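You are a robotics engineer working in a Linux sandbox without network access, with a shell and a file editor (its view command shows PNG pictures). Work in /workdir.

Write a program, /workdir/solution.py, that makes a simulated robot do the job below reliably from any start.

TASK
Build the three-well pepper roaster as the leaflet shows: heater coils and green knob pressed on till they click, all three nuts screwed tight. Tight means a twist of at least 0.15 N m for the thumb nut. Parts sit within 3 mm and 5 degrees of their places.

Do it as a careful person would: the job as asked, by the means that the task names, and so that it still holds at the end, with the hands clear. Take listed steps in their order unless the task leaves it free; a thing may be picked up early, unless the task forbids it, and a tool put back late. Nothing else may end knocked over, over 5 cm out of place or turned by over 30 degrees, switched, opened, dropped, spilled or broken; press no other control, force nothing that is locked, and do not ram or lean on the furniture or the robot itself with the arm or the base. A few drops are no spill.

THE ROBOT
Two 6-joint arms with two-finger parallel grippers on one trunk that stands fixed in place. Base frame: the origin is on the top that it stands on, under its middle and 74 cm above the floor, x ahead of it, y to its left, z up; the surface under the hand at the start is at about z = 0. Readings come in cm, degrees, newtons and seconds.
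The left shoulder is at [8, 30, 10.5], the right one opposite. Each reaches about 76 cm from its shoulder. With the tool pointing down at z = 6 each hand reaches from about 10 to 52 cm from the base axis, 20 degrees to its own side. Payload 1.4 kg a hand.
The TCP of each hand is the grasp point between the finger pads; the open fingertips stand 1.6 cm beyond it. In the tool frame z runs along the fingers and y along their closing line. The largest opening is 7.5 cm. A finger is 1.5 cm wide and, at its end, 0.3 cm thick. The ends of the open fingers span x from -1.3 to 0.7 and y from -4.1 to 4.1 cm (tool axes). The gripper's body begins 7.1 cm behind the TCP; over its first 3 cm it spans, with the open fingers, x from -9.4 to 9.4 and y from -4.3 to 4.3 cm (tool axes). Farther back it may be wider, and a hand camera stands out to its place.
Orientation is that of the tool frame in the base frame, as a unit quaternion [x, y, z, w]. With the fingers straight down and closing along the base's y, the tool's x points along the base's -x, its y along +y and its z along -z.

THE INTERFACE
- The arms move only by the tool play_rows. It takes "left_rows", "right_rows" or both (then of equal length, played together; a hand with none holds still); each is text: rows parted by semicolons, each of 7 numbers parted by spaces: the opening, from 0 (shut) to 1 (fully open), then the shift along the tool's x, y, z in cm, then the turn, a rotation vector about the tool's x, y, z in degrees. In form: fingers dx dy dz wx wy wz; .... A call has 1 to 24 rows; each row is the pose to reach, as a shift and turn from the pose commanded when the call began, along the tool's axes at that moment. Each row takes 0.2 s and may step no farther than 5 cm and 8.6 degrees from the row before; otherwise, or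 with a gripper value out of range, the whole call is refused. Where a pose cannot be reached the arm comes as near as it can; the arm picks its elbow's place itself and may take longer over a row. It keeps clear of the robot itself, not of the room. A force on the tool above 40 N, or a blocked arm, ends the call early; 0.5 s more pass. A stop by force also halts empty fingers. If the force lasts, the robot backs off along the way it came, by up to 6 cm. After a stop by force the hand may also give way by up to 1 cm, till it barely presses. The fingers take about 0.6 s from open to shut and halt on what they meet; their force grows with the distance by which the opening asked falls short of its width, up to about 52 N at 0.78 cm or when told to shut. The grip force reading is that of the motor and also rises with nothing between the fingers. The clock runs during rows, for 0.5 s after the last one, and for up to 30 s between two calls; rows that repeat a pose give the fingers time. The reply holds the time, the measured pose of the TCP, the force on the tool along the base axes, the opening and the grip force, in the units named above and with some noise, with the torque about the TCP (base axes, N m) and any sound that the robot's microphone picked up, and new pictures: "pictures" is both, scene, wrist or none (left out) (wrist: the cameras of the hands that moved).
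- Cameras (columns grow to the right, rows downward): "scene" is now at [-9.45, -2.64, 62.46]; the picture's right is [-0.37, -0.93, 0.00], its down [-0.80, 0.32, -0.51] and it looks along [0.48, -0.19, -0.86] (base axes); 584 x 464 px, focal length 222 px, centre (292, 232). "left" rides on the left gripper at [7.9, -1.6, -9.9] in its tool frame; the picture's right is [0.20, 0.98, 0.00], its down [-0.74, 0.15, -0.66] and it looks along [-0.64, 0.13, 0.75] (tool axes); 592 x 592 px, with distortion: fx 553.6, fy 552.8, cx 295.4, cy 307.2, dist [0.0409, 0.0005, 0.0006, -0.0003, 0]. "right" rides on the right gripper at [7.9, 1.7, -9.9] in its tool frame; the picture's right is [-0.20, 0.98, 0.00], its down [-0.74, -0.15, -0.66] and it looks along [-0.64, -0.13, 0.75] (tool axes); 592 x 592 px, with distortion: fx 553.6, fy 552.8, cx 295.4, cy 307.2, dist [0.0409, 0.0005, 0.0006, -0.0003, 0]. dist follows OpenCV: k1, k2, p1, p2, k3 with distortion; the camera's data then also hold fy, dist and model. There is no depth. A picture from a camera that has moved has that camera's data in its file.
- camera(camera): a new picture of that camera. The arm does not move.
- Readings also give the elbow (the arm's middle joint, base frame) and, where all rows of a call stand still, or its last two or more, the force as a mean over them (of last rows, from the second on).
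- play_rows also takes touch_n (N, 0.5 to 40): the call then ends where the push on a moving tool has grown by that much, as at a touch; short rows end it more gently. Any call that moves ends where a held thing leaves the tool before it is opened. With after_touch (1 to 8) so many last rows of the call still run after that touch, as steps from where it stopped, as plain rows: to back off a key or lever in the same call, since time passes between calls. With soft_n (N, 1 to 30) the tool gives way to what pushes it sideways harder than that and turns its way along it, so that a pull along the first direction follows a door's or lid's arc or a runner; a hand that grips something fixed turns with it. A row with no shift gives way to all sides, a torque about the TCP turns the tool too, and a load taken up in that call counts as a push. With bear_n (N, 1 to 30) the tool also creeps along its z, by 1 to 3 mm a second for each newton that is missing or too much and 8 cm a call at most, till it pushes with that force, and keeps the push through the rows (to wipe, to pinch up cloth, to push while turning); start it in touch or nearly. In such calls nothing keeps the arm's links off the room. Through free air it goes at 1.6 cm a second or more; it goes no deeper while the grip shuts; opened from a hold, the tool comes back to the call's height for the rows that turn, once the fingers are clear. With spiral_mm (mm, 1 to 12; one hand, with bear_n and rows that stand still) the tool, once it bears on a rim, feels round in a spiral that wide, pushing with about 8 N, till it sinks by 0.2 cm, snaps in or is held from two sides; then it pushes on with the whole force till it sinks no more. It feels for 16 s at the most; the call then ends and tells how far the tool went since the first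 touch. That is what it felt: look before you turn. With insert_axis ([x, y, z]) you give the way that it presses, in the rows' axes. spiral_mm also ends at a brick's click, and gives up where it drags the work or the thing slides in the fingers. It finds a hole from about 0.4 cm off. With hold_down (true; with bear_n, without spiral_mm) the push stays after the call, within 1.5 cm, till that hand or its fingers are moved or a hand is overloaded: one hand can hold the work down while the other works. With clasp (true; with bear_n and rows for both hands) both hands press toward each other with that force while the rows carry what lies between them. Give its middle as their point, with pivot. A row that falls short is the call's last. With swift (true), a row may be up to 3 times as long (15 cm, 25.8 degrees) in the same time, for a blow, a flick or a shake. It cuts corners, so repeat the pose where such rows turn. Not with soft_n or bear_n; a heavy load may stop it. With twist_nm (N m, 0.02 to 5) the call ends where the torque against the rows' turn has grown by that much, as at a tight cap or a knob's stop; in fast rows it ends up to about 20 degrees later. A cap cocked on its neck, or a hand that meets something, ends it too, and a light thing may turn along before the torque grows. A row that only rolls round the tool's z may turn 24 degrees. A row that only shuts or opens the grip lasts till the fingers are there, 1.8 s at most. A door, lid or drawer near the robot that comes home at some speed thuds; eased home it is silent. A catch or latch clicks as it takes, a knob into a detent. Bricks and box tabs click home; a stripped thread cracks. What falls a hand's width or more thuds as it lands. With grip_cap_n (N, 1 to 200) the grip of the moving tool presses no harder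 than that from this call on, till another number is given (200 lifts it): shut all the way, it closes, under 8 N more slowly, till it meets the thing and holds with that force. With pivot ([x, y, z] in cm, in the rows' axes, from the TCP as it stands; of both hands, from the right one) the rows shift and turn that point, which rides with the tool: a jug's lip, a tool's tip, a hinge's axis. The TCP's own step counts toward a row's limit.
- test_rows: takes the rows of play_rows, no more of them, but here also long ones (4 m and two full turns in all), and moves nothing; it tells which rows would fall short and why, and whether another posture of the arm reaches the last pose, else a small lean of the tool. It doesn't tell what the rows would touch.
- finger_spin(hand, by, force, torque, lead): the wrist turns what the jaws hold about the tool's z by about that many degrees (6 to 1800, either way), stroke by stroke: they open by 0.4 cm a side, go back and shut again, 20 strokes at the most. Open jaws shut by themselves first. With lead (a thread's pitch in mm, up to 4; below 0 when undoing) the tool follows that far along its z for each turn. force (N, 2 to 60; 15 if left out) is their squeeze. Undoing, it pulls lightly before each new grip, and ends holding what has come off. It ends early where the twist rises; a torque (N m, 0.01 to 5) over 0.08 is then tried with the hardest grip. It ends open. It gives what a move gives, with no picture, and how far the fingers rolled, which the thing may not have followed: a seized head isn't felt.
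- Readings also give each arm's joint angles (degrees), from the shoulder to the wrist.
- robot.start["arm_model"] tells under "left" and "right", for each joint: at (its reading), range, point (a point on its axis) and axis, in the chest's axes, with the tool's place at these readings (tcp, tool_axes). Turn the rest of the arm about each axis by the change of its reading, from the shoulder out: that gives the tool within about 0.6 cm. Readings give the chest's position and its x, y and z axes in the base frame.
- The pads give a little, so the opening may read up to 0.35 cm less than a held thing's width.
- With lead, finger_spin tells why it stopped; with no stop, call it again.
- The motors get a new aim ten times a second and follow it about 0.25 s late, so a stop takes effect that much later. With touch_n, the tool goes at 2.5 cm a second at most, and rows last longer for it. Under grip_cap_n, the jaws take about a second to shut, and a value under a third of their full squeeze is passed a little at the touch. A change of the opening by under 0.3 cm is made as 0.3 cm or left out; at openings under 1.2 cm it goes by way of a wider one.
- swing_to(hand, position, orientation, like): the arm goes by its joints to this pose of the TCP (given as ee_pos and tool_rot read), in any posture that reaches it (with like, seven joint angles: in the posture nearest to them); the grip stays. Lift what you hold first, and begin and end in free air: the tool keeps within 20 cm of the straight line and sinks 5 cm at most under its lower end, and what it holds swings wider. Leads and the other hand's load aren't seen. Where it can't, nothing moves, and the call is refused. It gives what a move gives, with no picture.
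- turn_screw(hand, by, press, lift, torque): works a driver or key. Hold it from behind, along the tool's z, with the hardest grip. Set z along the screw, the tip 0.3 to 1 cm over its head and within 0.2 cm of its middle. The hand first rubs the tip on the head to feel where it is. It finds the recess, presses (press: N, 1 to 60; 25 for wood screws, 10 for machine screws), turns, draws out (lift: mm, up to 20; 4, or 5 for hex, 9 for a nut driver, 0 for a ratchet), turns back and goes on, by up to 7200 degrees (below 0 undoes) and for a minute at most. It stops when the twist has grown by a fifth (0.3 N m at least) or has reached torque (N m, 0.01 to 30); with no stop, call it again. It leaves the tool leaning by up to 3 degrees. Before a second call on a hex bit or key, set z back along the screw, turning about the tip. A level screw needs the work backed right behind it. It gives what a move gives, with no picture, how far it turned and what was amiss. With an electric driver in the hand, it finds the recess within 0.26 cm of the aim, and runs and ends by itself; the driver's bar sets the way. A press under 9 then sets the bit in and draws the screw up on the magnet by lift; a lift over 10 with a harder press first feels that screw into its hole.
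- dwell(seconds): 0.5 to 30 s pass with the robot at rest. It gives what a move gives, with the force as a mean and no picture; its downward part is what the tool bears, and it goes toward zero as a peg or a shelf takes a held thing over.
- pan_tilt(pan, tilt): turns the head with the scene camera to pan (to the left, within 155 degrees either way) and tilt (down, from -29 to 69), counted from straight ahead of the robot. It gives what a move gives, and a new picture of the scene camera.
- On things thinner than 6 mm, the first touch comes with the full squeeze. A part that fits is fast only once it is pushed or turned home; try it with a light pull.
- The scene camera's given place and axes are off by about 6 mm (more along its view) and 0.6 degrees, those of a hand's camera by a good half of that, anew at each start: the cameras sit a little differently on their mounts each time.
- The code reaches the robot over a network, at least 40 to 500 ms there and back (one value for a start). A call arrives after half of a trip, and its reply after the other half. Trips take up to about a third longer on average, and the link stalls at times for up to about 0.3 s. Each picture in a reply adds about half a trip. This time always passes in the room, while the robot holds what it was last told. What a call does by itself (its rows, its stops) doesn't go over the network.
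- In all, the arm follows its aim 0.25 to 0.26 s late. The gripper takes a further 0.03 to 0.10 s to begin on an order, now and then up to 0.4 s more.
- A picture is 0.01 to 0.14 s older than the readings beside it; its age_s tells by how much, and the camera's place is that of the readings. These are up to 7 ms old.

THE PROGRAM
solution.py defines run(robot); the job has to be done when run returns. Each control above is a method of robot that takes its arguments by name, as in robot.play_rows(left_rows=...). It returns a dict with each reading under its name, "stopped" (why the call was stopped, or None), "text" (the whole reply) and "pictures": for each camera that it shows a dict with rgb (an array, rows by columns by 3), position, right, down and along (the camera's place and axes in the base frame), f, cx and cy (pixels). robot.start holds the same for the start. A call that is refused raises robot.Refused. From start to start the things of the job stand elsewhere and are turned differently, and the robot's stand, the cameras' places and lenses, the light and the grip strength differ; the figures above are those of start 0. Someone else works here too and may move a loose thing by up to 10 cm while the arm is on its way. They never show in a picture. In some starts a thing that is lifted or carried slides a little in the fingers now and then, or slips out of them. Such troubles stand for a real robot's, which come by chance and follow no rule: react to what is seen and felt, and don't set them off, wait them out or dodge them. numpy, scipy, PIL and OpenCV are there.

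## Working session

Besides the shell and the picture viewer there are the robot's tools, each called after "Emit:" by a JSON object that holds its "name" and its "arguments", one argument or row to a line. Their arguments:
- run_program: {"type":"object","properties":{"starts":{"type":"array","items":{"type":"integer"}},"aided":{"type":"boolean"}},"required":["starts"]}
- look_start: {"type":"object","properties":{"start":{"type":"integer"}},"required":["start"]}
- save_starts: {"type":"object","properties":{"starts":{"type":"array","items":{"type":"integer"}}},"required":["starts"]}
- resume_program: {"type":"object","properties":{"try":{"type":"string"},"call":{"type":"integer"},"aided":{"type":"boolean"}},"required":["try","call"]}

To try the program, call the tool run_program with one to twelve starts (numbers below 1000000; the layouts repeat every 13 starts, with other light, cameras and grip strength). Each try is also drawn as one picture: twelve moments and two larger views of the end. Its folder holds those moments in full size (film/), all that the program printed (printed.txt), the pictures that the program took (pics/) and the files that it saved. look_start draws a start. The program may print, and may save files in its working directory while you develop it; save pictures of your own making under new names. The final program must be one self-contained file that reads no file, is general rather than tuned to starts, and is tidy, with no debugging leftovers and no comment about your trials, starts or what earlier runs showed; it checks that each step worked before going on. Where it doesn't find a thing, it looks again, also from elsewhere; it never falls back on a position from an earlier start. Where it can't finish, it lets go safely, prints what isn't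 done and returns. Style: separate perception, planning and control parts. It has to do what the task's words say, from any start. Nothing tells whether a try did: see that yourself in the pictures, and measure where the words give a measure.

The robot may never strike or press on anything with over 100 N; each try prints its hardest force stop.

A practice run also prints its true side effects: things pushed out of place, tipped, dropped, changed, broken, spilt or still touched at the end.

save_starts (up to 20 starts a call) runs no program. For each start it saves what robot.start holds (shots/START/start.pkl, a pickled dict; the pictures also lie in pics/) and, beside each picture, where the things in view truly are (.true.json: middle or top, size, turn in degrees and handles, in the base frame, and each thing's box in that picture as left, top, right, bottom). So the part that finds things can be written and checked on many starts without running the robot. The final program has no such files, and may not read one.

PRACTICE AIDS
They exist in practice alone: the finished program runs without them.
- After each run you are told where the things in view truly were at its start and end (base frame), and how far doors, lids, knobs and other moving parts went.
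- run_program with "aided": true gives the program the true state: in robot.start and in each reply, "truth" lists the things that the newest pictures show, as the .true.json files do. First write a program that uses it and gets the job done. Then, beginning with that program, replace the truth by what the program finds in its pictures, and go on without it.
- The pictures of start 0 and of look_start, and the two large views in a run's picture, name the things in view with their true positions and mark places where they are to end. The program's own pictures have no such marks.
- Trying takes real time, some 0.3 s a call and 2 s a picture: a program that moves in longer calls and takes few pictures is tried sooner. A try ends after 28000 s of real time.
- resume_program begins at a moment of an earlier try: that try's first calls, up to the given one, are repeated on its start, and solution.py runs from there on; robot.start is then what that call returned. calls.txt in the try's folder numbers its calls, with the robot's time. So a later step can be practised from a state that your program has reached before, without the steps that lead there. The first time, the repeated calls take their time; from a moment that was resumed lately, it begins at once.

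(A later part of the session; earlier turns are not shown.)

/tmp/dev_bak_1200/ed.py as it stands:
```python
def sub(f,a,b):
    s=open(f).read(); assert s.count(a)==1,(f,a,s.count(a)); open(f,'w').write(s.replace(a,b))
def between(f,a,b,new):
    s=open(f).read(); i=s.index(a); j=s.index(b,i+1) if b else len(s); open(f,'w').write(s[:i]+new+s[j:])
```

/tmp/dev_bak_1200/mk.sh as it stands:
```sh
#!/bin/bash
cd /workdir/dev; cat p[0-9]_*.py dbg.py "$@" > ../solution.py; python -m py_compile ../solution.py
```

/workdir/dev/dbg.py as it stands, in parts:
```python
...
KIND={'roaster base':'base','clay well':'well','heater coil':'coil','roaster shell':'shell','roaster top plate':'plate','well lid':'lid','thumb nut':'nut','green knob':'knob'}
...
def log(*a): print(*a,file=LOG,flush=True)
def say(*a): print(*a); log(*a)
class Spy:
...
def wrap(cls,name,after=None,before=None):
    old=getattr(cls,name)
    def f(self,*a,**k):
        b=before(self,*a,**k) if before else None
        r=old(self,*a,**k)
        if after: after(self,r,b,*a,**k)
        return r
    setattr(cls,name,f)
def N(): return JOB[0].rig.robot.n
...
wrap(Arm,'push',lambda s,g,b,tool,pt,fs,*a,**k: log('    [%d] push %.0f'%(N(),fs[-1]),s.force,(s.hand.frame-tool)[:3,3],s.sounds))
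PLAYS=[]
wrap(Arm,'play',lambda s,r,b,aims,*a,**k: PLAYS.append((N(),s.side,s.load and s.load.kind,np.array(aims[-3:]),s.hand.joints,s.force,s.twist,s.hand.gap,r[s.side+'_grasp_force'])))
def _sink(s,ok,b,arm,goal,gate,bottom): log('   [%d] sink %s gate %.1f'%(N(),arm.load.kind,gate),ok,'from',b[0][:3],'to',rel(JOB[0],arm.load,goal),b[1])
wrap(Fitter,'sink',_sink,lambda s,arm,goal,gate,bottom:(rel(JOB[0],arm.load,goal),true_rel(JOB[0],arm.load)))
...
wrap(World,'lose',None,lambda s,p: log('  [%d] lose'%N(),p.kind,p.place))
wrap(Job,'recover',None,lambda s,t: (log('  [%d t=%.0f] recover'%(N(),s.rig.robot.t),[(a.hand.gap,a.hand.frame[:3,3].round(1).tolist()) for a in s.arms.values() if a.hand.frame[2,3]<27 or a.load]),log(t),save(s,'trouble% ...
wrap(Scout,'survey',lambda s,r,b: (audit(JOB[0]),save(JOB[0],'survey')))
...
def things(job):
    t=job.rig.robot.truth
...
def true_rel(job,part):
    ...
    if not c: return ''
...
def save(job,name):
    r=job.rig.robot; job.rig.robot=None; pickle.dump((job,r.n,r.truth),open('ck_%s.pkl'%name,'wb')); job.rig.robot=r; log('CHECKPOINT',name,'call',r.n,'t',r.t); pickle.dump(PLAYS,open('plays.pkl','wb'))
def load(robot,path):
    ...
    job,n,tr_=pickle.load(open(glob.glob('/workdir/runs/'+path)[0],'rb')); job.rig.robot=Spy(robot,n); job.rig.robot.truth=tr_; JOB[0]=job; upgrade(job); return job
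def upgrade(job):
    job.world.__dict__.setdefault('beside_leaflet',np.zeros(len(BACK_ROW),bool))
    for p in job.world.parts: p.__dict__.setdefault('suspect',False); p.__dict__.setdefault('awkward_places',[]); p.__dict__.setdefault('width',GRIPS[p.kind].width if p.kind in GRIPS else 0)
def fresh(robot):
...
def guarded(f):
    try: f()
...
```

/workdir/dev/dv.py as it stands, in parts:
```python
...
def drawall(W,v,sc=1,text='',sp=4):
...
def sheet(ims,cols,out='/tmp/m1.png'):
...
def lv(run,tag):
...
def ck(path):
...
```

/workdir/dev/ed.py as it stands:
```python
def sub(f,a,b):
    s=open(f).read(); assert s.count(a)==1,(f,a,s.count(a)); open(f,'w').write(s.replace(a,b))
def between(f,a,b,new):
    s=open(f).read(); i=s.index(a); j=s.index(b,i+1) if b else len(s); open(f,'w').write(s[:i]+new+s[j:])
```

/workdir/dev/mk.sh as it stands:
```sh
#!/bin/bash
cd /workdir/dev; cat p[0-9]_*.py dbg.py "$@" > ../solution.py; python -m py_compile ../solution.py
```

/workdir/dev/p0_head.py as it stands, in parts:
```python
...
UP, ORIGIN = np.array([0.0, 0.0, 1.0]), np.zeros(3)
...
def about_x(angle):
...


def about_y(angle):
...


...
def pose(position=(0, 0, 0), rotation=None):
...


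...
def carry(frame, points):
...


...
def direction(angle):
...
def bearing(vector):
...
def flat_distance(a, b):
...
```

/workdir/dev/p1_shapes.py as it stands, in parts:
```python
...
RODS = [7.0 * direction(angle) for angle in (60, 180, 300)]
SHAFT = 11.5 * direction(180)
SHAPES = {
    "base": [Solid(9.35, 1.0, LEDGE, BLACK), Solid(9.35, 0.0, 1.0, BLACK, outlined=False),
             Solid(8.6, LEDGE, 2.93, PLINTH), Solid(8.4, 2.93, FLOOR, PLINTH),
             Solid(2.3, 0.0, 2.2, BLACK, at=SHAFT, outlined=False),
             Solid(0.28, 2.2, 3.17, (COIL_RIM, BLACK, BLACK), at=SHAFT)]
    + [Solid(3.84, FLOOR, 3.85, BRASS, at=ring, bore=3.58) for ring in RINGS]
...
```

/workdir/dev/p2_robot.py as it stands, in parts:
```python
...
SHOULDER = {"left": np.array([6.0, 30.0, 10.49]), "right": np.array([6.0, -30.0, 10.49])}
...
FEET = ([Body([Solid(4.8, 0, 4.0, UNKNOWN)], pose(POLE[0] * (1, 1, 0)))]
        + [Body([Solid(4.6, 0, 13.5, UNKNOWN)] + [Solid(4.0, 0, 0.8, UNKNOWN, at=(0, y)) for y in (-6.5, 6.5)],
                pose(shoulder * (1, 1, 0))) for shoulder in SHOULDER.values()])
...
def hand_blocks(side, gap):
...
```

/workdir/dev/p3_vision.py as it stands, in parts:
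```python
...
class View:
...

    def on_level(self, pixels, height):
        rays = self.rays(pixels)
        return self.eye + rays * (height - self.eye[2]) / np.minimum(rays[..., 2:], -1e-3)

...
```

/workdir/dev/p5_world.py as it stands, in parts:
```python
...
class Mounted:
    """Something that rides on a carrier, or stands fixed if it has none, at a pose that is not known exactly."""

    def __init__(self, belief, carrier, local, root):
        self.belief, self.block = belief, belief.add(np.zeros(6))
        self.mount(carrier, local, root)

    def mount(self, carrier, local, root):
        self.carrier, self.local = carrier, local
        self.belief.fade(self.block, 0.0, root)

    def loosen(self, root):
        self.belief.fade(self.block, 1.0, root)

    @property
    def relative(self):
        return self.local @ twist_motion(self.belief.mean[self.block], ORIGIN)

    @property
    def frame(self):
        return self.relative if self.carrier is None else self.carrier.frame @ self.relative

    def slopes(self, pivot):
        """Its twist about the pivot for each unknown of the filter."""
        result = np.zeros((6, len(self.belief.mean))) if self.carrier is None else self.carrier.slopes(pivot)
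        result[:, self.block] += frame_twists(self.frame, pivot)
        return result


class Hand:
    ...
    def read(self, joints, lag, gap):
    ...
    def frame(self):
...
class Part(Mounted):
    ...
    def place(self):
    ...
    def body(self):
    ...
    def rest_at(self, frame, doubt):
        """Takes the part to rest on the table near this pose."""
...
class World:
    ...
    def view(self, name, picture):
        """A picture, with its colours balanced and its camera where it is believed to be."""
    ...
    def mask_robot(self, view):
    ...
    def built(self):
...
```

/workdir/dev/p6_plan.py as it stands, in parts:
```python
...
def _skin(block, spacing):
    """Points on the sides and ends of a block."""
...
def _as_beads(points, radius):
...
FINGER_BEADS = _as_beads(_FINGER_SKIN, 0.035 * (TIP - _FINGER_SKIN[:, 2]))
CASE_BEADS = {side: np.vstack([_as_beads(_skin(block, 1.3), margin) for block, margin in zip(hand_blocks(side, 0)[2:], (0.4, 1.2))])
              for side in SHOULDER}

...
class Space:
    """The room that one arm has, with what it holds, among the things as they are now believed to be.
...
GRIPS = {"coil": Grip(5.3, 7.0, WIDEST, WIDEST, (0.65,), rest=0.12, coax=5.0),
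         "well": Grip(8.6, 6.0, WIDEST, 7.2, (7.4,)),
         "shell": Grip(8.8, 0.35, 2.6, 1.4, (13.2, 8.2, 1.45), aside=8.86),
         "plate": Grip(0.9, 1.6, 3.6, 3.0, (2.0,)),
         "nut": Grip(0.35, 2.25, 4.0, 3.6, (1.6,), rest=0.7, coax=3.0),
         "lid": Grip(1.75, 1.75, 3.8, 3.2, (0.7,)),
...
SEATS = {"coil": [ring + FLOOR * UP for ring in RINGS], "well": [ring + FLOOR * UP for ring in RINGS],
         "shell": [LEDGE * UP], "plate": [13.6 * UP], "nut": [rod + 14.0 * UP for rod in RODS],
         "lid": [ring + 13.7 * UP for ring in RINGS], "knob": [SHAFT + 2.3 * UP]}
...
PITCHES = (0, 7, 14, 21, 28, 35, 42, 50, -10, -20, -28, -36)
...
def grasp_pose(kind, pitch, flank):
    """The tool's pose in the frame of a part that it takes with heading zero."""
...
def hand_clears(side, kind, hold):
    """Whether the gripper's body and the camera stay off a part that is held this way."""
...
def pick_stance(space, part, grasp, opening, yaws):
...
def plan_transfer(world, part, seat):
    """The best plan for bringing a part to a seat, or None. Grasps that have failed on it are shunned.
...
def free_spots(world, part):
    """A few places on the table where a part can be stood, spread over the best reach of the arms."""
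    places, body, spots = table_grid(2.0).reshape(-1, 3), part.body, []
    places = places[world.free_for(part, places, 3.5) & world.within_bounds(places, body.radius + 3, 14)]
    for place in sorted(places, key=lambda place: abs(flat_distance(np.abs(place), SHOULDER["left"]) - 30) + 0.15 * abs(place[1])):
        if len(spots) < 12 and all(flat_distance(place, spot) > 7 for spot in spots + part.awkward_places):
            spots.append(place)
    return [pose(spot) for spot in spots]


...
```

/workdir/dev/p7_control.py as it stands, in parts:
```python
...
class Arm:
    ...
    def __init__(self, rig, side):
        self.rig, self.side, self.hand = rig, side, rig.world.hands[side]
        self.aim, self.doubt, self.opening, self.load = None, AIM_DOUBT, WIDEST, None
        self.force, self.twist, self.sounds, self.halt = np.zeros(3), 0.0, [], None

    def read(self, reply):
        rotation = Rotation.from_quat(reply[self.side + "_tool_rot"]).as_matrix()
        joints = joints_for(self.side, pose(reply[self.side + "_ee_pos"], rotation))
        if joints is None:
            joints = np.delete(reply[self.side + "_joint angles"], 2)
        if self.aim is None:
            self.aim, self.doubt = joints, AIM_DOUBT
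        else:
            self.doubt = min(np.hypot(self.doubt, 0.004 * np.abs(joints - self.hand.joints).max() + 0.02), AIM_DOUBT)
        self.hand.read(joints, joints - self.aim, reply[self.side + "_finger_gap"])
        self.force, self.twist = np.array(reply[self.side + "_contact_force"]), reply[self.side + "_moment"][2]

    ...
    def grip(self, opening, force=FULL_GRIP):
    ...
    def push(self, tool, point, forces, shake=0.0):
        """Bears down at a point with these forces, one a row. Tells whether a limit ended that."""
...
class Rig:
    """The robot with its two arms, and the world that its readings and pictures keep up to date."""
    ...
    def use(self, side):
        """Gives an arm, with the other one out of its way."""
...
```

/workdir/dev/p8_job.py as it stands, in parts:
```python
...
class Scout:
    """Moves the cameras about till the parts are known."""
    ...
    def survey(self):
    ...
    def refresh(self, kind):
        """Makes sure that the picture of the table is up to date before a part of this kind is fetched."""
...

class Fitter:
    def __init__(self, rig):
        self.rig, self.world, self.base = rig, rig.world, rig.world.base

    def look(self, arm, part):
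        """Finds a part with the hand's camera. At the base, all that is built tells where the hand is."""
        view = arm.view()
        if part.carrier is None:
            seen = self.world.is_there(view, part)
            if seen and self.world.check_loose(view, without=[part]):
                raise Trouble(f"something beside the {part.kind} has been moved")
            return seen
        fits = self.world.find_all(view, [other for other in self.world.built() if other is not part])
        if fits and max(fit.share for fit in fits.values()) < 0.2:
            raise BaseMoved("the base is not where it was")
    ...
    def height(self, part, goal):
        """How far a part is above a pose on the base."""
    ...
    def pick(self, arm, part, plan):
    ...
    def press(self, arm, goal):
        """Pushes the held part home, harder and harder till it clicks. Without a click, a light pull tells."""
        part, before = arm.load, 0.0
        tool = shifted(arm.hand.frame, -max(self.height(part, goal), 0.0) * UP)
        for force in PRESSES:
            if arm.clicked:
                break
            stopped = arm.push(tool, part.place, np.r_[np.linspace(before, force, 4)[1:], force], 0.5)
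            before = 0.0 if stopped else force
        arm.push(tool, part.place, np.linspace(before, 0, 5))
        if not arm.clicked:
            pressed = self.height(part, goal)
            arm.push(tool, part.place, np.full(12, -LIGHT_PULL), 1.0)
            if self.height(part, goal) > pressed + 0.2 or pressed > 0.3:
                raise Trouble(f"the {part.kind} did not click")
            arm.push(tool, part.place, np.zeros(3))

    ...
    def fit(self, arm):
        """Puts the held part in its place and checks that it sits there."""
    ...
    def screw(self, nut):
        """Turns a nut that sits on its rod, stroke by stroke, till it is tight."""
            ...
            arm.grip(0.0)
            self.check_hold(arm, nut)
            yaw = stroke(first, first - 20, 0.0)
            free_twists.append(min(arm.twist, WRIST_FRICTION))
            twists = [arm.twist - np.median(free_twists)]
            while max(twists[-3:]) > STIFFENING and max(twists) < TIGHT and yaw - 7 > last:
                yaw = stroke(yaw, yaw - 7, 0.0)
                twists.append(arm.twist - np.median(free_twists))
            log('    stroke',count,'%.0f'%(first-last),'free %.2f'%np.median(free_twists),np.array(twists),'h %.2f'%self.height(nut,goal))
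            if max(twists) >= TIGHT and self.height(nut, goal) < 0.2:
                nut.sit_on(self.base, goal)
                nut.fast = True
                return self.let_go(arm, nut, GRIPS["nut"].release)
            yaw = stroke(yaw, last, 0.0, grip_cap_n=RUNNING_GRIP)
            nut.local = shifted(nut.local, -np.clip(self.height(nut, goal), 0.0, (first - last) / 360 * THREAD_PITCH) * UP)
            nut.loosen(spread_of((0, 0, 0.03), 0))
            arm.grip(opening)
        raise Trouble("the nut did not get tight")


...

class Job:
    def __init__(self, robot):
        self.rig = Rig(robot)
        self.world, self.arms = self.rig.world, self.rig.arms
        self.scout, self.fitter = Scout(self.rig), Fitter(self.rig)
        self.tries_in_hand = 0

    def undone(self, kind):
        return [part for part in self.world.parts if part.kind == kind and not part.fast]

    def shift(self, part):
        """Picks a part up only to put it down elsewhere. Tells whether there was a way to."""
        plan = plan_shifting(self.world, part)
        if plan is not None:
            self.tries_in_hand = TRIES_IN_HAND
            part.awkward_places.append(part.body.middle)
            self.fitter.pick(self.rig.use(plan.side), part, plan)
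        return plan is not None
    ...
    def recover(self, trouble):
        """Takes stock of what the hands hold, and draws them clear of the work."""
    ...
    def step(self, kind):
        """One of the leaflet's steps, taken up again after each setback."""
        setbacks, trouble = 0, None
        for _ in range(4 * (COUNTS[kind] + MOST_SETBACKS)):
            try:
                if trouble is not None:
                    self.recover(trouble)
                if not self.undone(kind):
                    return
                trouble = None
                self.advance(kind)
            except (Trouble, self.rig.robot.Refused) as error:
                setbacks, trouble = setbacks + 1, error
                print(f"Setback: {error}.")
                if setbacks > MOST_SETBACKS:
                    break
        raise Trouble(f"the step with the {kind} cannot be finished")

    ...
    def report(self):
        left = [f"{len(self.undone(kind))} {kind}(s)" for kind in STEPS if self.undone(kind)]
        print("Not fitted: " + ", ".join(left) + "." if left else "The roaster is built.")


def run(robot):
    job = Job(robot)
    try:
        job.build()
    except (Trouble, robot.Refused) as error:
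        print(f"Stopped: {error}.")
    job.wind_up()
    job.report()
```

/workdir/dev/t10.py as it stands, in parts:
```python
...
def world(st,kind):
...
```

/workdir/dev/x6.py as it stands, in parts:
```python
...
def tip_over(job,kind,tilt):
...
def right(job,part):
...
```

```bash
cd /workdir/dev && cat > t22.py <<'E'
from dv import *
# how close to the built roaster can each kind be taken?
run=sys.argv[1]
job=ck(run+'/ck_end.pkl'); W=job.world
print(run,'base',W.base.place,'yaw %.0f'%bearing(W.base.frame[:3,0]))
for kind in ('nut','lid','knob'):
    part=[p for p in W.parts if p.kind==kind][0]; grip=GRIPS[kind]; r=SHAPES[kind][0].radius; keep=(part.carrier,part.local)
    print(kind,'angle from 0 by 15')
    for d in (0.5,1.0,2,3,5):
        row=''
        for a in range(0,360,15):
            pl=W.base.place*(1,1,0)+(9.35+r+d)*direction(a)
            part.suspect=False; part.rest_at(pose(pl),0.1)
            if min(flat_distance(pl,f.place) for f in FEET)<4.7+r or flat_distance(pl,carry(W.base.frame,SHAFT))<2.8+r+d or pl[0]>47.5: row+='#'; continue
            spaces=[Space(W,s,None,[part],alone=True) for s in SHOULDER]; ok='.'
            leans=list(product(PITCHES,[0]))+(list(product((-20,-28),(-16,16))) if kind=='nut' else [])
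            for (pitch,roll),sp in product(leans,spaces):
                g=grasp_pose(kind,pitch,0)
                if not hand_clears(sp.side,kind,g): continue
                g=pose((0.7+0.032*abs(roll))*UP,about_x(roll))@pose(-0.7*UP)@g
                if pick_stance(sp,part,g,grip.opening,range(0,360,6)): ok='o'; break
            row+=ok
        print('%4.1f'%d,row)
    part.known=False
E
(python t22.py 031_start13 > /tmp/a.txt &  python t22.py 031_start17 > /tmp/b.txt; wait); paste /tmp/a.txt /tmp/b.txt
```

```text
031_start13 base [ 30.74 -25.55  -0.  ] yaw -0	031_start17 base [32.49  5.31 -0.  ] yaw 2
nut angle from 0 by 15	nut angle from 0 by 15
 0.5 ...........###..........	 0.5 ...........###..........
 1.0 .....oooooo###..ooooooo.	 1.0 ...ooo....o###oo....oo..
 2.0 ooooooooooo###oooooooooo	 2.0 .oooooooooo####ooooooooo
 3.0 oooooooooo#####ooooooooo	 3.0 .oooooooooo####ooooooooo
 5.0 oooooooooo#####ooooooooo	 5.0 #ooooooooo#####ooooooooo
lid angle from 0 by 15	lid angle from 0 by 15
 0.5 ooooooooooo###oooooooooo	 0.5 .oooooooooo####ooooooooo
 1.0 oooooooooo#####ooooooooo	 1.0 ooooooooooo####ooooooooo
 2.0 oooooooooo#####ooooooooo	 2.0 oooooooooo#####ooooooooo
 3.0 oooooooooo#####ooooooooo	 3.0 #ooooooooo#####ooooooooo
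 5.0 ##oooooooo#####oooooooo#	 5.0 ###ooooooo#####ooooooo##
knob angle from 0 by 15	knob angle from 0 by 15
 0.5 ...........###..........	 0.5 ...........###..........
 1.0 ...........###..........	 1.0 ...........###..........
 2.0 o..oooooooo###.ooooooooo	 2.0 .oooooooooo####ooooooooo
 3.0 oooooooooo#####ooooooooo	 3.0 .oooooooooo####ooooooooo
 5.0 oooooooooo#####ooooooooo	 5.0 ##oooooooo#####oooooooo#
```

```bash
cd /workdir/dev && python - <<'E'
from ed import *
f='p8_job.py'
sub(f,"""            log('    stroke',count,'%.0f'%(first-last),'free %.2f'%np.median(free_twists),np.array(twists),'h %.2f'%self.height(nut,goal))
""","")
sub(f,"""class Fitter:
    def __init__(self, rig):
        self.rig, self.world, self.base = rig, rig.world, rig.world.base
""",'''class Fitter:
    """Takes parts, and sets, presses or screws them in place. It counts the clicks, and keeps the nuts' last twists."""

    def __init__(self, rig):
        self.rig, self.world, self.base = rig, rig.world, rig.world.base
        self.clicks, self.twists = 0, []
''')
sub(f,"""        arm.push(tool, part.place, np.linspace(before, 0, 5))
""","""        arm.push(tool, part.place, np.linspace(before, 0, 5))
        self.clicks += arm.clicked
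""")
sub(f,"""                nut.fast = True
""","""                nut.fast = True
                self.twists.append(max(twists))
""")
between(f,"class Job:",'    def undone','''class Job:
    """Works through the leaflet. `mishaps` are what may interrupt it: a step, a call, or a fit that does not work out."""

    def __init__(self, robot):
        self.rig = Rig(robot)
        self.world, self.arms = self.rig.world, self.rig.arms
        self.scout, self.fitter = Scout(self.rig), Fitter(self.rig)
        self.tries_in_hand, self.mishaps = 0, (Trouble, robot.Refused, ValueError, cv2.error)

''')
s=open(f).read().replace("except (Trouble, self.rig.robot.Refused) as error:","except self.mishaps as error:").replace("except (Trouble, robot.Refused) as error:","except job.mishaps as error:"); open(f,'w').write(s)
sub(f,"""        print("Not fitted: " + ", ".join(left) + "." if left else "The roaster is built.")
""","""        twists = ", ".join(f"{twist:.2f} N m" for twist in self.fitter.twists) or "none"
        print("Not fitted: " + ", ".join(left) + "." if left else "The roaster is built.",
              f"Clicks heard: {self.fitter.clicks}. Nuts tightened with: {twists}.")
""")
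sub('dbg.py',"def upgrade(job):\n","def upgrade(job):\n    job.mishaps=(Trouble,job.rig.robot.Refused); job.fitter.__dict__.setdefault('clicks',0); job.fitter.__dict__.setdefault('twists',[])\n")
sub('dbg.py',"r=job.rig.robot; job.rig.robot=None; pickle.dump((job,r.n,r.truth),open('ck_%s.pkl'%name,'wb')); job.rig.robot=r;","r=job.rig.robot; m=job.mishaps; job.rig.robot=job.mishaps=None; pickle.dump((job,r.n,r.truth),open('ck_%s.pkl'%name,'wb')); job.rig.robot=r; job.mishaps=m;")
sub('dbg.py',"PLAYS=[]\n","PLAYS=[]\nwrap(Arm,'sweep',lambda s,g,b,tools,gap,*a,**k: gap or log('    [%d] sweep twist %.2f gap %.2f'%(N(),s.twist,s.hand.gap)))\n")
sub('dbg.py",' if False else 'dbg.py',"log(t),save(s,'trouble%d'%N())","log(t if isinstance(t,Trouble) else ''.join(traceback.format_exception(t))),save(s,'trouble%d'%N())")
E
cat > unused.py <<'E'
import ast,glob,re,collections
src=''.join(open(f).read() for f in sorted(glob.glob('/workdir/dev/p[0-9]_*.py'))); T=ast.parse(src)
loads=collections.Counter(n.id for n in ast.walk(T) if isinstance(n,ast.Name) and isinstance(n.ctx,ast.Load))
attrs=collections.Counter(n.attr for n in ast.walk(T) if isinstance(n,ast.Attribute) and isinstance(n.ctx,ast.Load))
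for n in T.body:
    if isinstance(n,(ast.Import,ast.ImportFrom)):
        for a in n.names:
            if not loads[a.asname or a.name]: print('import',a.name)
    if isinstance(n,ast.Assign):
        for t in ast.walk(n):
            if isinstance(t,ast.Name) and isinstance(t.ctx,ast.Store) and not loads[t.id]: print('const',t.id)
    if isinstance(n,(ast.FunctionDef,ast.ClassDef)) and not loads[n.name]: print('def',n.name)
    if isinstance(n,ast.ClassDef):
        for m in n.body:
            if isinstance(m,ast.FunctionDef) and not m.name.startswith('__') and not attrs[m.name]: print('method',n.name,m.name)
for n in ast.walk(T):
    if isinstance(n,ast.Attribute) and isinstance(n.ctx,ast.Store) and not attrs[n.attr]: print('attr',n.attr)
    if isinstance(n,ast.FunctionDef):
        L={x.id for x in ast.walk(n) if isinstance(x,ast.Name) and isinstance(x.ctx,ast.Load)}
        for x in ast.walk(n):
            if isinstance(x,ast.Name) and isinstance(x.ctx,ast.Store) and x.id not in L and x.id!='_': print('local',n.name,x.id)
        for a in n.args.args:
            if a.arg not in L and a.arg not in('self','_'): print('arg',n.name,a.arg)
import builtins
defined={x.id for x in ast.walk(T) if isinstance(x,ast.Name) and isinstance(x.ctx,ast.Store)}|{x.name for x in ast.walk(T) if isinstance(x,(ast.FunctionDef,ast.ClassDef,ast.ExceptHandler))}|{x.arg for x in ast.walk(T) if isinstance(x,ast.arg)}|{a.asname or a.name for x in ast.walk(T) if isinstance(x,(ast.Import,ast.ImportFrom)) for a in x.names}|set(dir(builtins))
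print('undefined',[k for k in loads if k not in defined]); print('long lines',sum(len(l)>130 for l in src.split('\n')),max(map(len,src.split('\n'))))
E
python unused.py; python --version; tail -c 200 p5_world.py | cat -A | tail -4; tail -3 p4_fit.py | cat -A | cut -c1-60
```

```text
method View on_level
def run
attr force
attr force
undefined []
long lines 2 132
Python 3.13.15
iew, frame) for frame in frames]$
        if self.base.known and max(showing) > showing[0] + 0.25:$
            self.base.rest_at(frames[np.argmax(showing)], 0.5)$
            self.find(view, self.base)$
    return np.mean((likeness(tones, BLACK) - likeness(tones,
$
$
```

```bash
cd /workdir/dev && cat x6.py; echo ------; cat x7.py; for f in p[0-9]_*.py; do tail -c 3 $f | od -c | head -1; done; grep -ln "on_level" *.py; grep -l "tilt 18\|tilt 17" ../runs/0[23]*/log.txt
```

```text
CASES=[[('well',180),('lid',100)],[('coil',180),('knob',85)],[('nut',85),('knob',180)],[('well',85),('knob',180)],[('coil',85),('lid',100)],[('nut',85),('lid',100)],[('knob',180),('nut',85)],[('lid',100),('coil',85)]]
def both_ends(job,part):
    for az in (0,180):
        v=job.scout.look_at(part.body.middle,19+part.body.height,(40,55),bearing(part.frame[:3,2])+az+np.array([0,25,-25]))
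        if v is not None: log('END',N(),part.kind,part.body.middle,az,true_rel(job,part))
def prepare(job,kind,tilt):
    for _ in range(3):
        try: part=tip_over(job,kind,min(tilt,100) if tilt<180 else 88); break
        except Trouble as e: log('retry',e); job.recover(e)
    job.scout.refresh(kind)
    if part.known and part.fallen and kind in EITHER_END and lean(part.frame)<120:
        both_ends(job,part)
        if tilt==180:
            part.suspect=True; part.rest_at(part.frame@pose(part.body.height*UP,about_y(180)),0.2); part.suspect=False
            if job.shift(part): job.fitter.put_down([a for a in job.arms.values() if a.load][0])
    return part
def claim():
    for k in range(99):
        try: os.close(os.open('/tmp/claim_%d'%k,os.O_CREAT|os.O_EXCL)); return k
        except OSError: pass
def tip_over(job,kind,tilt):
    W=job.world; job.scout.refresh(kind)
    global PITCHES; keep=PITCHES; PITCHES=(-20,-28) if kind in ('lid','nut','knob') else keep
    part,plan=max(((p,plan_shifting(W,p)) for p in W.parts if p.kind==kind and p.known),key=lambda x:x[1].merit if x[1] else -9); PITCHES=keep; plan=plan or plan_shifting(W,part); arm=job.rig.use(plan.side); job.fitter.pick(arm,part,plan)
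    sp=Space(W,arm.side,None,[part]); hold=inverse(part.relative); sq=pose(rotation=about_z(90-bearing(hold[:3,1])))@hold
    for h,sign,spot in product((0.2,1.5,3,5,8,12,16),(1,-1),free_spots(W,part)):
        g=shifted(resting(kind,sign*tilt),h*UP)@sq; st=best_stance(sp,spot,g,(0,4),7.5,range(0,360,12),0.6)
        if st: break
    tool=spot@pose(rotation=about_z(st.yaw))@g; arm.go_above(tool,(4,)); arm.ease(tool,0.4,CALMING[3::2]); arm.load=None; arm.grip(7.5); arm.rise(4); W.lose(part); arm.withdraw(26)
    log('TIPPED',kind,tilt,h,spot[:2,3]); save(job,'tipped%d'%N()); return part
def right(job,part):
    trouble=None; t0=job.rig.robot.t; job.tries_in_hand=2; seen=[]
    for _ in range(9):
        try:
            if trouble: job.recover(trouble)
            trouble=None; busy=[a for a in job.arms.values() if a.load is not None]
            if busy: job.fitter.put_down(busy[0]); continue
            job.scout.refresh(part.kind); seen.append(round(lean(part.frame)) if part.known else None)
            if not part.known: raise Trouble('not found')
            if not part.fallen: break
            if not (job.shift(part) or any(map(job.shift,job.world.neighbours(part)))): say('stuck',part.body.middle,bearing(part.frame[:3,2])); break
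        except Trouble as e: trouble=e; say(' setback',N(),e)
    say(part.kind,seen,true_rel(job,part)[-18:],'%.0fs'%(job.rig.robot.t-t0))
def run(robot):
    job=fresh(robot); k=claim()
    def go():
        job.scout.survey()
        for kind,tilt in CASES[k%len(CASES)]:
            try: right(job,prepare(job,kind,tilt))
            except Trouble as e: say('case failed',kind,e); job.recover(e)
    guarded(go); guarded(job.wind_up); save(job,'end')
------
def run(robot):
    job=fresh(robot); robot=job.rig.robot.r
    for a in job.arms.values(): a.withdraw(30.0)
    job.arms['left'].park(); arm=job.arms['right']
    arm.travel(joints_for('right',pose((28,-22,20),hand_rotation(20,35))))
    arm.settle(arm.hand.frame,0.03)
    rng=np.random.default_rng(0); out=[]; here=inverse(tool_pose('right',arm.aim)); t0=time.time()
    while len(out)<900 and time.time()-t0<500:
        fam=len(out)%3
        if fam<2:
            az=rng.uniform(-70,45); pitch=rng.choice([-10,-20,-28,-36,-36,-42]); head=az+rng.uniform(-75,75); roll=rng.choice([0,0,0,rng.uniform(-30,30)])
            z=rng.choice([0,0,rng.uniform(0,5)]); P=[SHOULDER['right']*(1,1,0)+r*direction(az)+z*UP for r in np.linspace(15,4.2,19)]
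        else:
            y=rng.uniform(-24,14); pitch=rng.choice([0,0,14,28,-10,-20,-28]); head=rng.uniform(-60,190); roll=0
            z=rng.choice([0,1.4,rng.uniform(0,6)]); P=[np.array([x,y,z]) for x in np.linspace(17,0.8,19)]
        line=[pose(p,about_z(head)@about_x(roll))@grasp_pose('nut',pitch,0) for p in P]; js=[joints_for('right',T) for T in line]
        n=len(list(takewhile(lambda j:joint_room(j)>1,js)))
        if n<8 or np.abs(np.diff(js[:n],axis=0)).max()>25 or guard_gap('right',js[0],4)<0.3: continue
        gap=rng.choice([2.5,4,4,7.5]); mid=[tool_pose('right',j) for j in np.linspace(arm.aim,js[0],4)[1:]]
        rows=';'.join(' '.join('%.3f'%v for v in (gap/7.5,*motion_twist(here@T,ORIGIN))) for T in mid+line[1:n])
        try: t=robot.test_rows(right_rows=rows)['text']
        except robot.Refused as e: t='refused %s'%e
        out.append(((fam,pitch,head,roll),gap,np.array(js[:n]),t))
    pickle.dump(out,open('lim.pkl','wb')); print(len(out),time.time()-t0)
0000000  \n  \n  \n
0000000  \n  \n  \n
0000000  \n  \n  \n
0000000  \n  \n  \n
0000000  \n  \n  \n
0000000   e   )  \n
0000000  \n  \n  \n
0000000  \n  \n  \n
0000000   (   )  \n
p3_vision.py
../runs/029_start6/log.txt
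../runs/029_start8/log.txt
../runs/030_start0/log.txt
../runs/030_start11/log.txt
../runs/030_start2/log.txt
../runs/030_start4/log.txt
../runs/030_start7/log.txt
```

```bash
cd /workdir/runs && grep -h "identify nut" 029*/log.txt 030*/log.txt | cut -c1-170; cd ../dev; python - <<'E'
from ed import *
between('p3_vision.py','    def on_level','    @property\n    def hidden','')
sub('p7_control.py',"self.force, self.twist, self.sounds, self.halt = np.zeros(3), 0.0, [], None","self.twist, self.sounds, self.halt = 0.0, [], None")
sub('p7_control.py',"""self.force, self.twist = np.array(reply[self.side + "_contact_force"]), reply[self.side + "_moment"][2]""","""self.twist = reply[self.side + "_moment"][2]""")
open('p5_world.py','a').write('\n\n')
sub('dbg.py',"PLAYS=[]\n","PLAYS=[]\nwrap(Arm,'read',lambda s,r,b,reply: setattr(s,'force',np.array(reply[s.side+'_contact_force'])))\n")
E
python unused.py; awk 'length>130{print FILENAME": "FNR}' p[0-9]_*.py
```

```text
  [27] identify nut True [ 25.9  -13.18   0.65] tilt 0 axis -137 TRUE [25.4, -12.3] [0.0, 1.4] tilt 0 yaw -86.0
  [40] identify nut True [  4.28 -13.05   0.65] tilt 0 axis 178 TRUE [4.9, -12.9] [0.0, 1.4] tilt 0 yaw 157.0
  [48] identify nut True [20.43 16.1   0.65] tilt 0 axis -48 TRUE [19.1, 16.4] [0.0, 1.4] tilt 180 yaw -70.0
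  [38] identify nut True [23.84 23.84  0.65] tilt 0 axis -112 TRUE [23.4, 24.2] [0.0, 1.4] tilt 0 yaw 23.0
  [30] identify nut False [ 11.08 -12.54   1.1 ] tilt 90 axis -63 TRUE [18.2, -10.5] [0.0, 1.4] tilt 0 yaw -98.0
  [36] identify nut True [ 18.2  -11.24   0.65] tilt 0 axis -17 TRUE [18.2, -10.5] [0.0, 1.4] tilt 0 yaw -98.0
  [93] identify nut True [ 21.28 -45.59   0.65] tilt 0 axis -112 TRUE [21.5, -45.2] [0.0, 1.4] tilt 0 yaw -115.0
def run
undefined []
long lines 2 132
p6_plan.py: 34
p6_plan.py: 415
```

```bash
cd /workdir/dev && python - <<'E'
from ed import *
sub('p6_plan.py',"""CASE_BEADS = {side: np.vstack([_as_beads(_skin(block, 1.3), margin) for block, margin in zip(hand_blocks(side, 0)[2:], (0.4, 1.2))])
              for side in SHOULDER}""","""CASE_BEADS = {side: np.vstack([_as_beads(_skin(block, 1.3), margin)
                               for block, margin in zip(hand_blocks(side, 0)[2:], (0.4, 1.2))]) for side in SHOULDER}""")
sub('p6_plan.py',"""    for place in sorted(places, key=lambda place: abs(flat_distance(np.abs(place), SHOULDER["left"]) - 30) + 0.15 * abs(place[1])):
""","""    awkwardness = [abs(flat_distance(np.abs(place), SHOULDER["left"]) - 30) + 0.15 * abs(place[1]) for place in places]
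    for place in places[np.argsort(awkwardness, kind="stable")]:
""")
s=open('x6.py').read(); s=s[s.index('def tip_over'):s.index('def run(')]
open('x8.py','w').write(s+'''
class Enough(Exception): pass
def tilt_of(job,p):
    c=[t for t in things(job) if KIND[t['name']]=='nut' and flat_distance(t['centre'],p.body.middle)<3]
    return c[0]['tilt'] if c else None
def run(robot):
    job=fresh(robot); W=job.world
    def go():
        job.scout.survey(); nut=None
        for k in range(5):
            try:
                p=tip_over(job,'nut',85); job.scout.refresh('nut')
                if p.known and p.fallen and k%2: p.suspect=True; p.rest_at(p.frame@pose(p.body.height*UP,about_y(180)),0.2); p.suspect=False
                right(job,p)
            except Trouble as e: say('case failed',e); job.recover(e); continue
            if p.known and (tilt_of(job,p) or 0)>150: nut=p; break
        if nut is None: return say('no flipped nut')
        for p in W.parts:
            if p.kind=='nut' and p is not nut: p.fast=True
        best=max(((s,plan_transfer(W,nut,W.base.frame@pose(s))) for s in SEATS['nut']),key=lambda x:x[1].merit if x[1] else -9)
        nut.seat=best[0]; arm=job.rig.use(best[1].side); job.fitter.pick(arm,nut,best[1]); job.fitter.fit(arm); say('on rod',true_rel(job,nut))
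        n0=N()
        def look(s,r,b,arm,part):
            say(N(),'%.2f'%part.place[2],true_rel(job,part)[-36:])
            if N()>n0+60: raise Enough
        wrap(Fitter,'look',look)
        try: job.fitter.screw(nut)
        except Enough: pass
    guarded(go); guarded(job.wind_up); save(job,'end')
''')
E
./mk.sh x8.py
```

```text
(no output)
```

Emit:
{"name": "run_program", "arguments": {
  "starts": [4,10],
  "aided": true
}}

```text
start 4: the program ran to its end; ended at 647 s after 216 calls; force stops 0; side effects: none; picture: runs/032_start4/film.png
truly, at the start (base frame, cm): roaster base middle [30.0, 5.5, 7.8], turned -88.0 degrees; clay well middle [40.5, 22.3, 5.6], turned -86.0 degrees; clay well middle [38.0, 32.6, 5.6], turned -94.0 degrees; clay well middle [39.9, 43.9, 5.6], turned -70.0 degrees; roaster shell middle [40.5, -20.7, 5.6], turned -70.0 degrees; roaster top plate middle [27.5, -36.8, 1.4], turned -72.0 degrees; well lid middle [6.5, 12.6, 1.6], turned -66.0 degrees; well lid middle [20.4, 32.9, 1.6], turned -109.0 degrees; well lid middle [13.6, 41.5, 1.6], turned -91.0 degrees; heater coil middle [30.9, 21.1, 3.7], turned -97.0 degrees; heater coil middle [29.4, 30.8, 3.7], turned -92.0 degrees; thumb nut middle [13.5, 3.3, 0.7], turned -85.0 degrees; thumb nut middle [14.2, -3.5, 0.7], turned -116.0 degrees; thumb nut middle [12.1, -16.0, 0.7], turned -117.0 degrees; green knob middle [14.7, 14.5, 0.9], turned -103.0 degrees; leaflet middle [63.1, 15.9, 13.3], turned -85.0 degrees
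truly, at the end (base frame, cm): roaster base middle [30.0, 5.5, 7.8], turned -88.0 degrees; clay well middle [40.5, 22.3, 5.6], turned -86.0 degrees; clay well middle [38.0, 32.6, 5.6], turned -94.0 degrees; clay well middle [39.9, 43.9, 5.6], turned -70.0 degrees; roaster shell middle [40.5, -20.7, 5.6], turned -70.0 degrees; roaster top plate middle [27.5, -36.8, 1.4], turned -72.0 degrees; well lid middle [6.5, 12.6, 1.6], turned -66.0 degrees; well lid middle [20.4, 32.9, 1.6], turned -109.0 degrees; well lid middle [13.6, 41.5, 1.6], turned -91.0 degrees; heater coil middle [30.9, 21.1, 3.7], turned -97.0 degrees; heater coil middle [29.4, 30.8, 3.7], turned -92.0 degrees; heater coil middle [29.6, 44.4, 3.7], turned -91.0 degrees; thumb nut middle [11.0, -10.8, 1.2], turned 153.0 degrees; thumb nut middle [10.1, -15.1, 0.7], turned -150.0 degrees; thumb nut middle [8.4, -13.4, 0.7], turned -22.0 degrees; green knob middle [14.7, 14.5, 0.9], turned -103.0 degrees
nut [0]  tilt 0 yaw -150.0 0s
nut [90, 0] ] tilt 0 yaw -50.0 71s
nut [0] ] tilt 0 yaw -23.0 0s
nut [90, 90, 0] 4] tilt 0 yaw 76.0 148s
nut [0]  tilt 0 yaw -150.0 0s
no flipped nut

start 10: the program ran to its end; ended at 223 s after 68 calls; force stops 0; side effects: none; picture: runs/032_start10/film.png
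truly, at the start (base frame, cm): roaster base middle [28.5, -14.0, 7.8], turned -90.0 degrees; clay well middle [47.5, -9.8, 5.6], turned -103.0 degrees; clay well middle [43.1, 8.2, 5.6], turned -93.0 degrees; clay well middle [45.9, 18.4, 5.6], turned -81.0 degrees; roaster shell middle [38.8, -37.6, 5.6], turned -82.0 degrees; roaster top plate middle [21.7, -54.4, 1.4], turned -61.0 degrees; well lid middle [9.5, -8.7, 1.6], turned -65.0 degrees; well lid middle [19.3, 3.0, 1.6], turned -64.0 degrees; well lid middle [15.4, 23.8, 1.6], turned -96.0 degrees; heater coil middle [29.7, 1.4, 3.7], turned -81.0 degrees; heater coil middle [33.1, 11.0, 3.7], turned -98.0 degrees; heater coil middle [33.2, 24.1, 3.7], turned -109.0 degrees; thumb nut middle [24.7, -32.3, 0.7], turned -84.0 degrees; thumb nut middle [16.3, -28.9, 0.7], turned -72.0 degrees; thumb nut middle [22.9, -27.8, 0.7], turned -69.0 degrees; green knob middle [18.0, -6.0, 0.9], turned -98.0 degrees
truly, at the end (base frame, cm): roaster base middle [28.5, -14.0, 7.8], turned -90.0 degrees; clay well middle [47.5, -9.8, 5.6], turned -103.0 degrees; clay well middle [43.1, 8.2, 5.6], turned -93.0 degrees; clay well middle [45.9, 18.4, 5.6], turned -81.0 degrees; roaster shell middle [38.8, -37.6, 5.6], turned -82.0 degrees; roaster top plate middle [21.7, -54.4, 1.4], turned -61.0 degrees; well lid middle [9.5, -8.7, 1.6], turned -65.0 degrees; well lid middle [19.3, 3.0, 1.6], turned -64.0 degrees; well lid middle [15.4, 23.8, 1.6], turned -96.0 degrees; heater coil middle [29.7, 1.4, 3.7], turned -81.0 degrees; heater coil middle [33.1, 11.0, 3.7], turned -98.0 degrees; heater coil middle [33.2, 24.0, 3.7], turned -109.0 degrees; thumb nut middle [34.1, -8.0, 3.9], turned 162.0 degrees; thumb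 nut middle [16.3, -28.9, 0.7], turned -72.0 degrees; thumb nut middle [22.9, -27.8, 0.7], turned -69.0 degrees; green knob middle [18.0, -6.0, 0.9], turned -98.0 degrees
nut [0] tilt 180 yaw 156.0 0s
STOPPED 67 the nut does not sit right
```

```bash
cd /workdir/runs; tail -52 032_start10/log.txt | cut -c1-190 | grep -v "_\(left\|right\|scene\) \(coil\|plate\|shell\|lid\|well\|knob\)"; ls 032_start10 | grep "^v0[56]"
```

```text
     038_scene nut 0.79/32 [ 0.7  -0.69 -1.66  0.02 -0.    0.  ]
     038_scene nut 0.72/28 [ 0.95  0.52 -0.99  0.19  0.17 -0.05]
     038_scene nut 0.73/30 [ 1.   -0.74 -1.9  -0.27 -0.08  0.  ]
nut [0] tilt 180 yaw 156.0 0s
[38 t=124] pick nut [27.97 27.42] left pitch 35 yaw -34 roll 0 merit 2.1 1.5
     041_left nut 0.82/86 [ 0.22  0.1  -0.21  0.16  0.05  0.26]
    [42] ease left miss 0.31 [ 0.24  0.13  0.49 -0.37 -0.5  -0.15] F [-1.6 -0.3 -0.3]
    [43] ease left miss 0.01 [ 0.06  0.03  0.01 -0.03  0.03 -0.12] F [-1.4 -0.7 -1.1]
     044_left nut 0.67/81 [ 0.09  0.07  0.01  0.07 -0.21  0.06]
    [45] ease left miss 0.05 [-0.04 -0.04 -0.24  0.35  0.01 -0.14] F [-1.2 -1.2 -1.7]
     046_left nut 0.46/57 [ 0.01 -0.01  0.02  0.02 -0.02 -0.  ]
     049_left nut 0.62/54 [ 0.01  0.01  0.06 -0.01 -0.07 -0.01]
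  [49] picked gap 2.14 [ 0.02  0.01  0.08 -0.06 -0.09 -0.03]
     051_left base 0.72/43 [ 0.13  0.07  0.03  0.04 -0.08  0.1 ]
     051_left nut 0.59/37 [-0.    0.01  0.02  0.16  0.13 -0.  ]
    [52] ease left miss 0.36 [-0.12  0.75 -0.05  0.34  0.15 -0.31] F [ 0.6  0.6 -2.6]
    [53] ease left miss 0.17 [ 0.07 -0.1  -0.55  0.42  0.14  0.16] F [ 1.  -0.1 -0.1]
     054_left base 0.79/158 [ 0.21 -0.05  0.34 -0.59 -0.17  0.1 ]
     054_left nut 0.60/38 [-0.    0.01  0.01  0.17  0.12 -0.  ]
    [55] ease left miss 0.05 [-0.03  0.1   0.02 -0.04 -0.12 -0.02] F [ 1.3 -2.6  0.5]
     056_left base 0.85/184 [ 0.08  0.05  0.07 -0.19  0.13  0.05]
     056_left nut 0.63/43 [-0.    0.01  0.01  0.06  0.04 -0.  ]
    [57] ease left miss 0.10 [ 0.07  0.13 -0.03 -0.01 -0.04  0.2 ] F [-1.7  1.2 -2.1]
    [58] ease left miss 0.06 [-0.   -0.08 -0.05  0.12 -0.07  0.02] F [ 0.   1.1 -0.9]
     059_left base 0.85/179 [-0.01  0.01  0.01 -0.06  0.1  -0.03]
     059_left nut 0.63/41 [-0.01  0.01  0.01  0.09  0.07 -0.  ]
    [60] ease left miss 0.22 [ 0.04 -0.52  0.04 -0.2   0.18 -0.  ] F [-0.9 -0.7  0.4]
    [61] push 0 [ 2.5 -2.   0.8] [ 0.05 -0.01  0.17] []
    [62] ease left miss 0.08 [ 0.05 -0.12 -0.08 -0.04  0.08 -0.13] F [-1.5  2.7 -1.8]
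   [62] sink nut gate 1.6 True from [-0.07 -0.01  2.02] to [ 0.02 -0.03  0.75 -0.1  -0.26 -0.11] TRUE [34.0, -7.9] [16.0, 17.4] tilt 179 yaw 137.0
     065_left base 0.82/113 [ 0.01 -0.05  0.05 -0.05 -0.05 -0.07]
     065_left nut 0.10/9! [-0.   -0.   -0.   -0.   -0.01  0.  ]
     067_left base 0.77/26 [ 0.08 -0.02  0.04 -0.04 -0.06  0.05]
     067_left nut 0.02/1! [ 0.01 -0.01  0.03  0.01  0.01 -0.  ]
STOPPED 67 the nut does not sit right
CHECKPOINT end call 68 t 222.7
v051_left.pkl
v054_left.pkl
v056_left.pkl
v059_left.pkl
v065_left.pkl
v067_left.pkl
```

```bash
cd /workdir/dev; python - <<'E'
from dv import *
ims=[]
for t in ('059','065','067'):
    d=lv('032_start10',t); W=d['world']; v=W.view(d['name'],d['picture']); W.mask_robot(v); ims.append(drawall(W,v,1,t)[40:500,80:520])
    tr=d['truth']; tr=tr['things'] if isinstance(tr,dict) else tr
    print([(x['centre'],x['foot_top_z'],x['tilt']) for x in tr if x['name']=='thumb nut'], [x['centre'] for x in tr if x['name']=='roaster base'], W.base.place, carry(W.base.frame,RODS).round(2)[:,:2].tolist())
sheet(ims,3)
E
```

```text
[([34.0, -7.9, 16.7], [16.0, 17.4], 179), ([16.3, -28.9, 0.7], [0.0, 1.4], 0), ([22.9, -27.8, 0.7], [0.0, 1.4], 0)] [[28.5, -14.0, 7.8]] [ 30.11 -13.6    0.  ] [[33.6, -7.53], [23.11, -13.61], [33.62, -19.65]]
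[([34.1, -8.0, 3.9], [3.2, 4.6], 180), ([16.3, -28.9, 0.7], [0.0, 1.4], 0), ([22.9, -27.8, 0.7], [0.0, 1.4], 0)] [[28.5, -14.0, 7.8]] [ 30.11 -13.6    0.  ] [[33.6, -7.53], [23.11, -13.61], [33.62, -19.65]]
[([34.1, -8.0, 3.9], [3.2, 4.6], 180), ([16.3, -28.9, 0.7], [0.0, 1.4], 0), ([22.9, -27.8, 0.7], [0.0, 1.4], 0)] [[28.5, -14.0, 7.8]] [ 30.11 -13.6    0.  ] [[33.6, -7.53], [23.11, -13.61], [33.62, -19.66]]
```

View /tmp/m1.png

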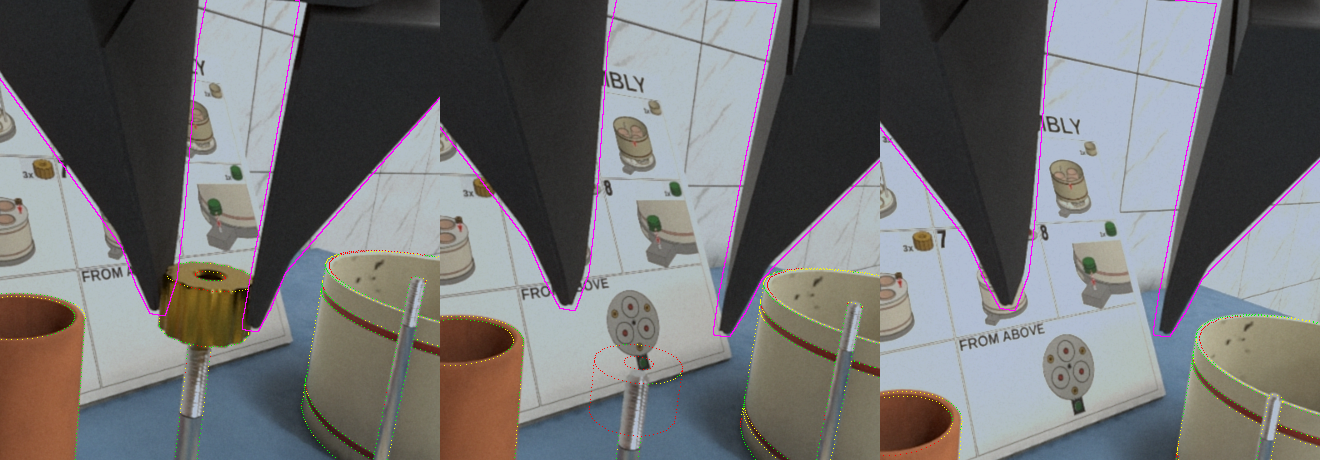

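```bash
cd /workdir/dev; python - <<'E'
s=open('x8.py').read()
a=s.index("        for k in range(5):"); b=s.index("        if nut is None")
s=s[:a]+"        nut=max((p for p in W.parts if p.kind=='nut' and p.known),key=lambda p:p.place[0])\n"+s[b:]
s=s.replace("n0+60","n0+30")
open('x9.py','w').write(s)
E
./mk.sh x9.py; grep -n "pick nut" -A9 ../runs/031_start23/log.txt | grep "_\(left\|right\) nut" | head -4
```

```text
598-     332_right nut 0.71/67 [-0.21  0.04 -0.02  0.07  0.25  0.03]
599-     332_right nut 0.64/39 [-0.03  0.02 -0.02  0.04  0.01  0.02]
600-     332_right nut 0.95/13 [ 0.    0.   -0.    0.02 -0.03  0.  ]
603-     335_right nut 0.64/76 [-0.05 -0.02 -0.02  0.03 -0.01  0.03]
```

Emit:
{"name": "run_program", "arguments": {
  "starts": [10],
  "aided": true
}}

```text
start 10: the program ran to its end; ended at 125 s after 38 calls; force stops 0; side effects: none; picture: runs/033_start10/film.png
truly, at the start (base frame, cm): roaster base middle [28.5, -14.0, 7.8], turned -90.0 degrees; clay well middle [47.5, -9.8, 5.6], turned -103.0 degrees; clay well middle [43.1, 8.2, 5.6], turned -93.0 degrees; clay well middle [45.9, 18.4, 5.6], turned -81.0 degrees; roaster shell middle [38.8, -37.6, 5.6], turned -82.0 degrees; roaster top plate middle [21.7, -54.4, 1.4], turned -61.0 degrees; well lid middle [9.5, -8.7, 1.6], turned -65.0 degrees; well lid middle [19.3, 3.0, 1.6], turned -64.0 degrees; well lid middle [15.4, 23.8, 1.6], turned -96.0 degrees; heater coil middle [29.7, 1.4, 3.7], turned -81.0 degrees; heater coil middle [33.1, 11.0, 3.7], turned -98.0 degrees; heater coil middle [33.2, 24.1, 3.7], turned -109.0 degrees; thumb nut middle [24.7, -32.3, 0.7], turned -84.0 degrees; thumb nut middle [16.3, -28.9, 0.7], turned -72.0 degrees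; thumb nut middle [22.9, -27.8, 0.7], turned -69.0 degrees; green knob middle [18.0, -6.0, 0.9], turned -98.0 degrees
truly, at the end (base frame, cm): roaster base middle [28.5, -14.0, 7.8], turned -90.0 degrees; clay well middle [47.5, -9.8, 5.6], turned -103.0 degrees; clay well middle [43.1, 8.2, 5.6], turned -93.0 degrees; clay well middle [45.9, 18.4, 5.6], turned -81.0 degrees; roaster shell middle [38.8, -37.6, 5.6], turned -82.0 degrees; roaster top plate middle [21.7, -54.4, 1.4], turned -61.0 degrees; well lid middle [9.5, -8.7, 1.6], turned -65.0 degrees; well lid middle [19.3, 3.0, 1.6], turned -64.0 degrees; well lid middle [15.4, 23.8, 1.6], turned -96.0 degrees; heater coil middle [29.7, 1.4, 3.7], turned -81.0 degrees; heater coil middle [33.1, 11.0, 3.7], turned -98.0 degrees; heater coil middle [33.2, 24.1, 3.7], turned -109.0 degrees; thumb nut middle [23.8, -31.1, 0.7], turned -134.0 degrees; thumb nut middle [16.3, -28.9, 0.7], turned -72.0 degrees; thumb nut middle [22.9, -27.8, 0.7], turned -69.0 degrees; green knob middle [18.0, -6.0, 0.9], turned -98.0 degrees
STOPPED 25 the right arm was stopped in row 5 (right hand): the held thing left the tool; the commanded pose is now the measured one
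```

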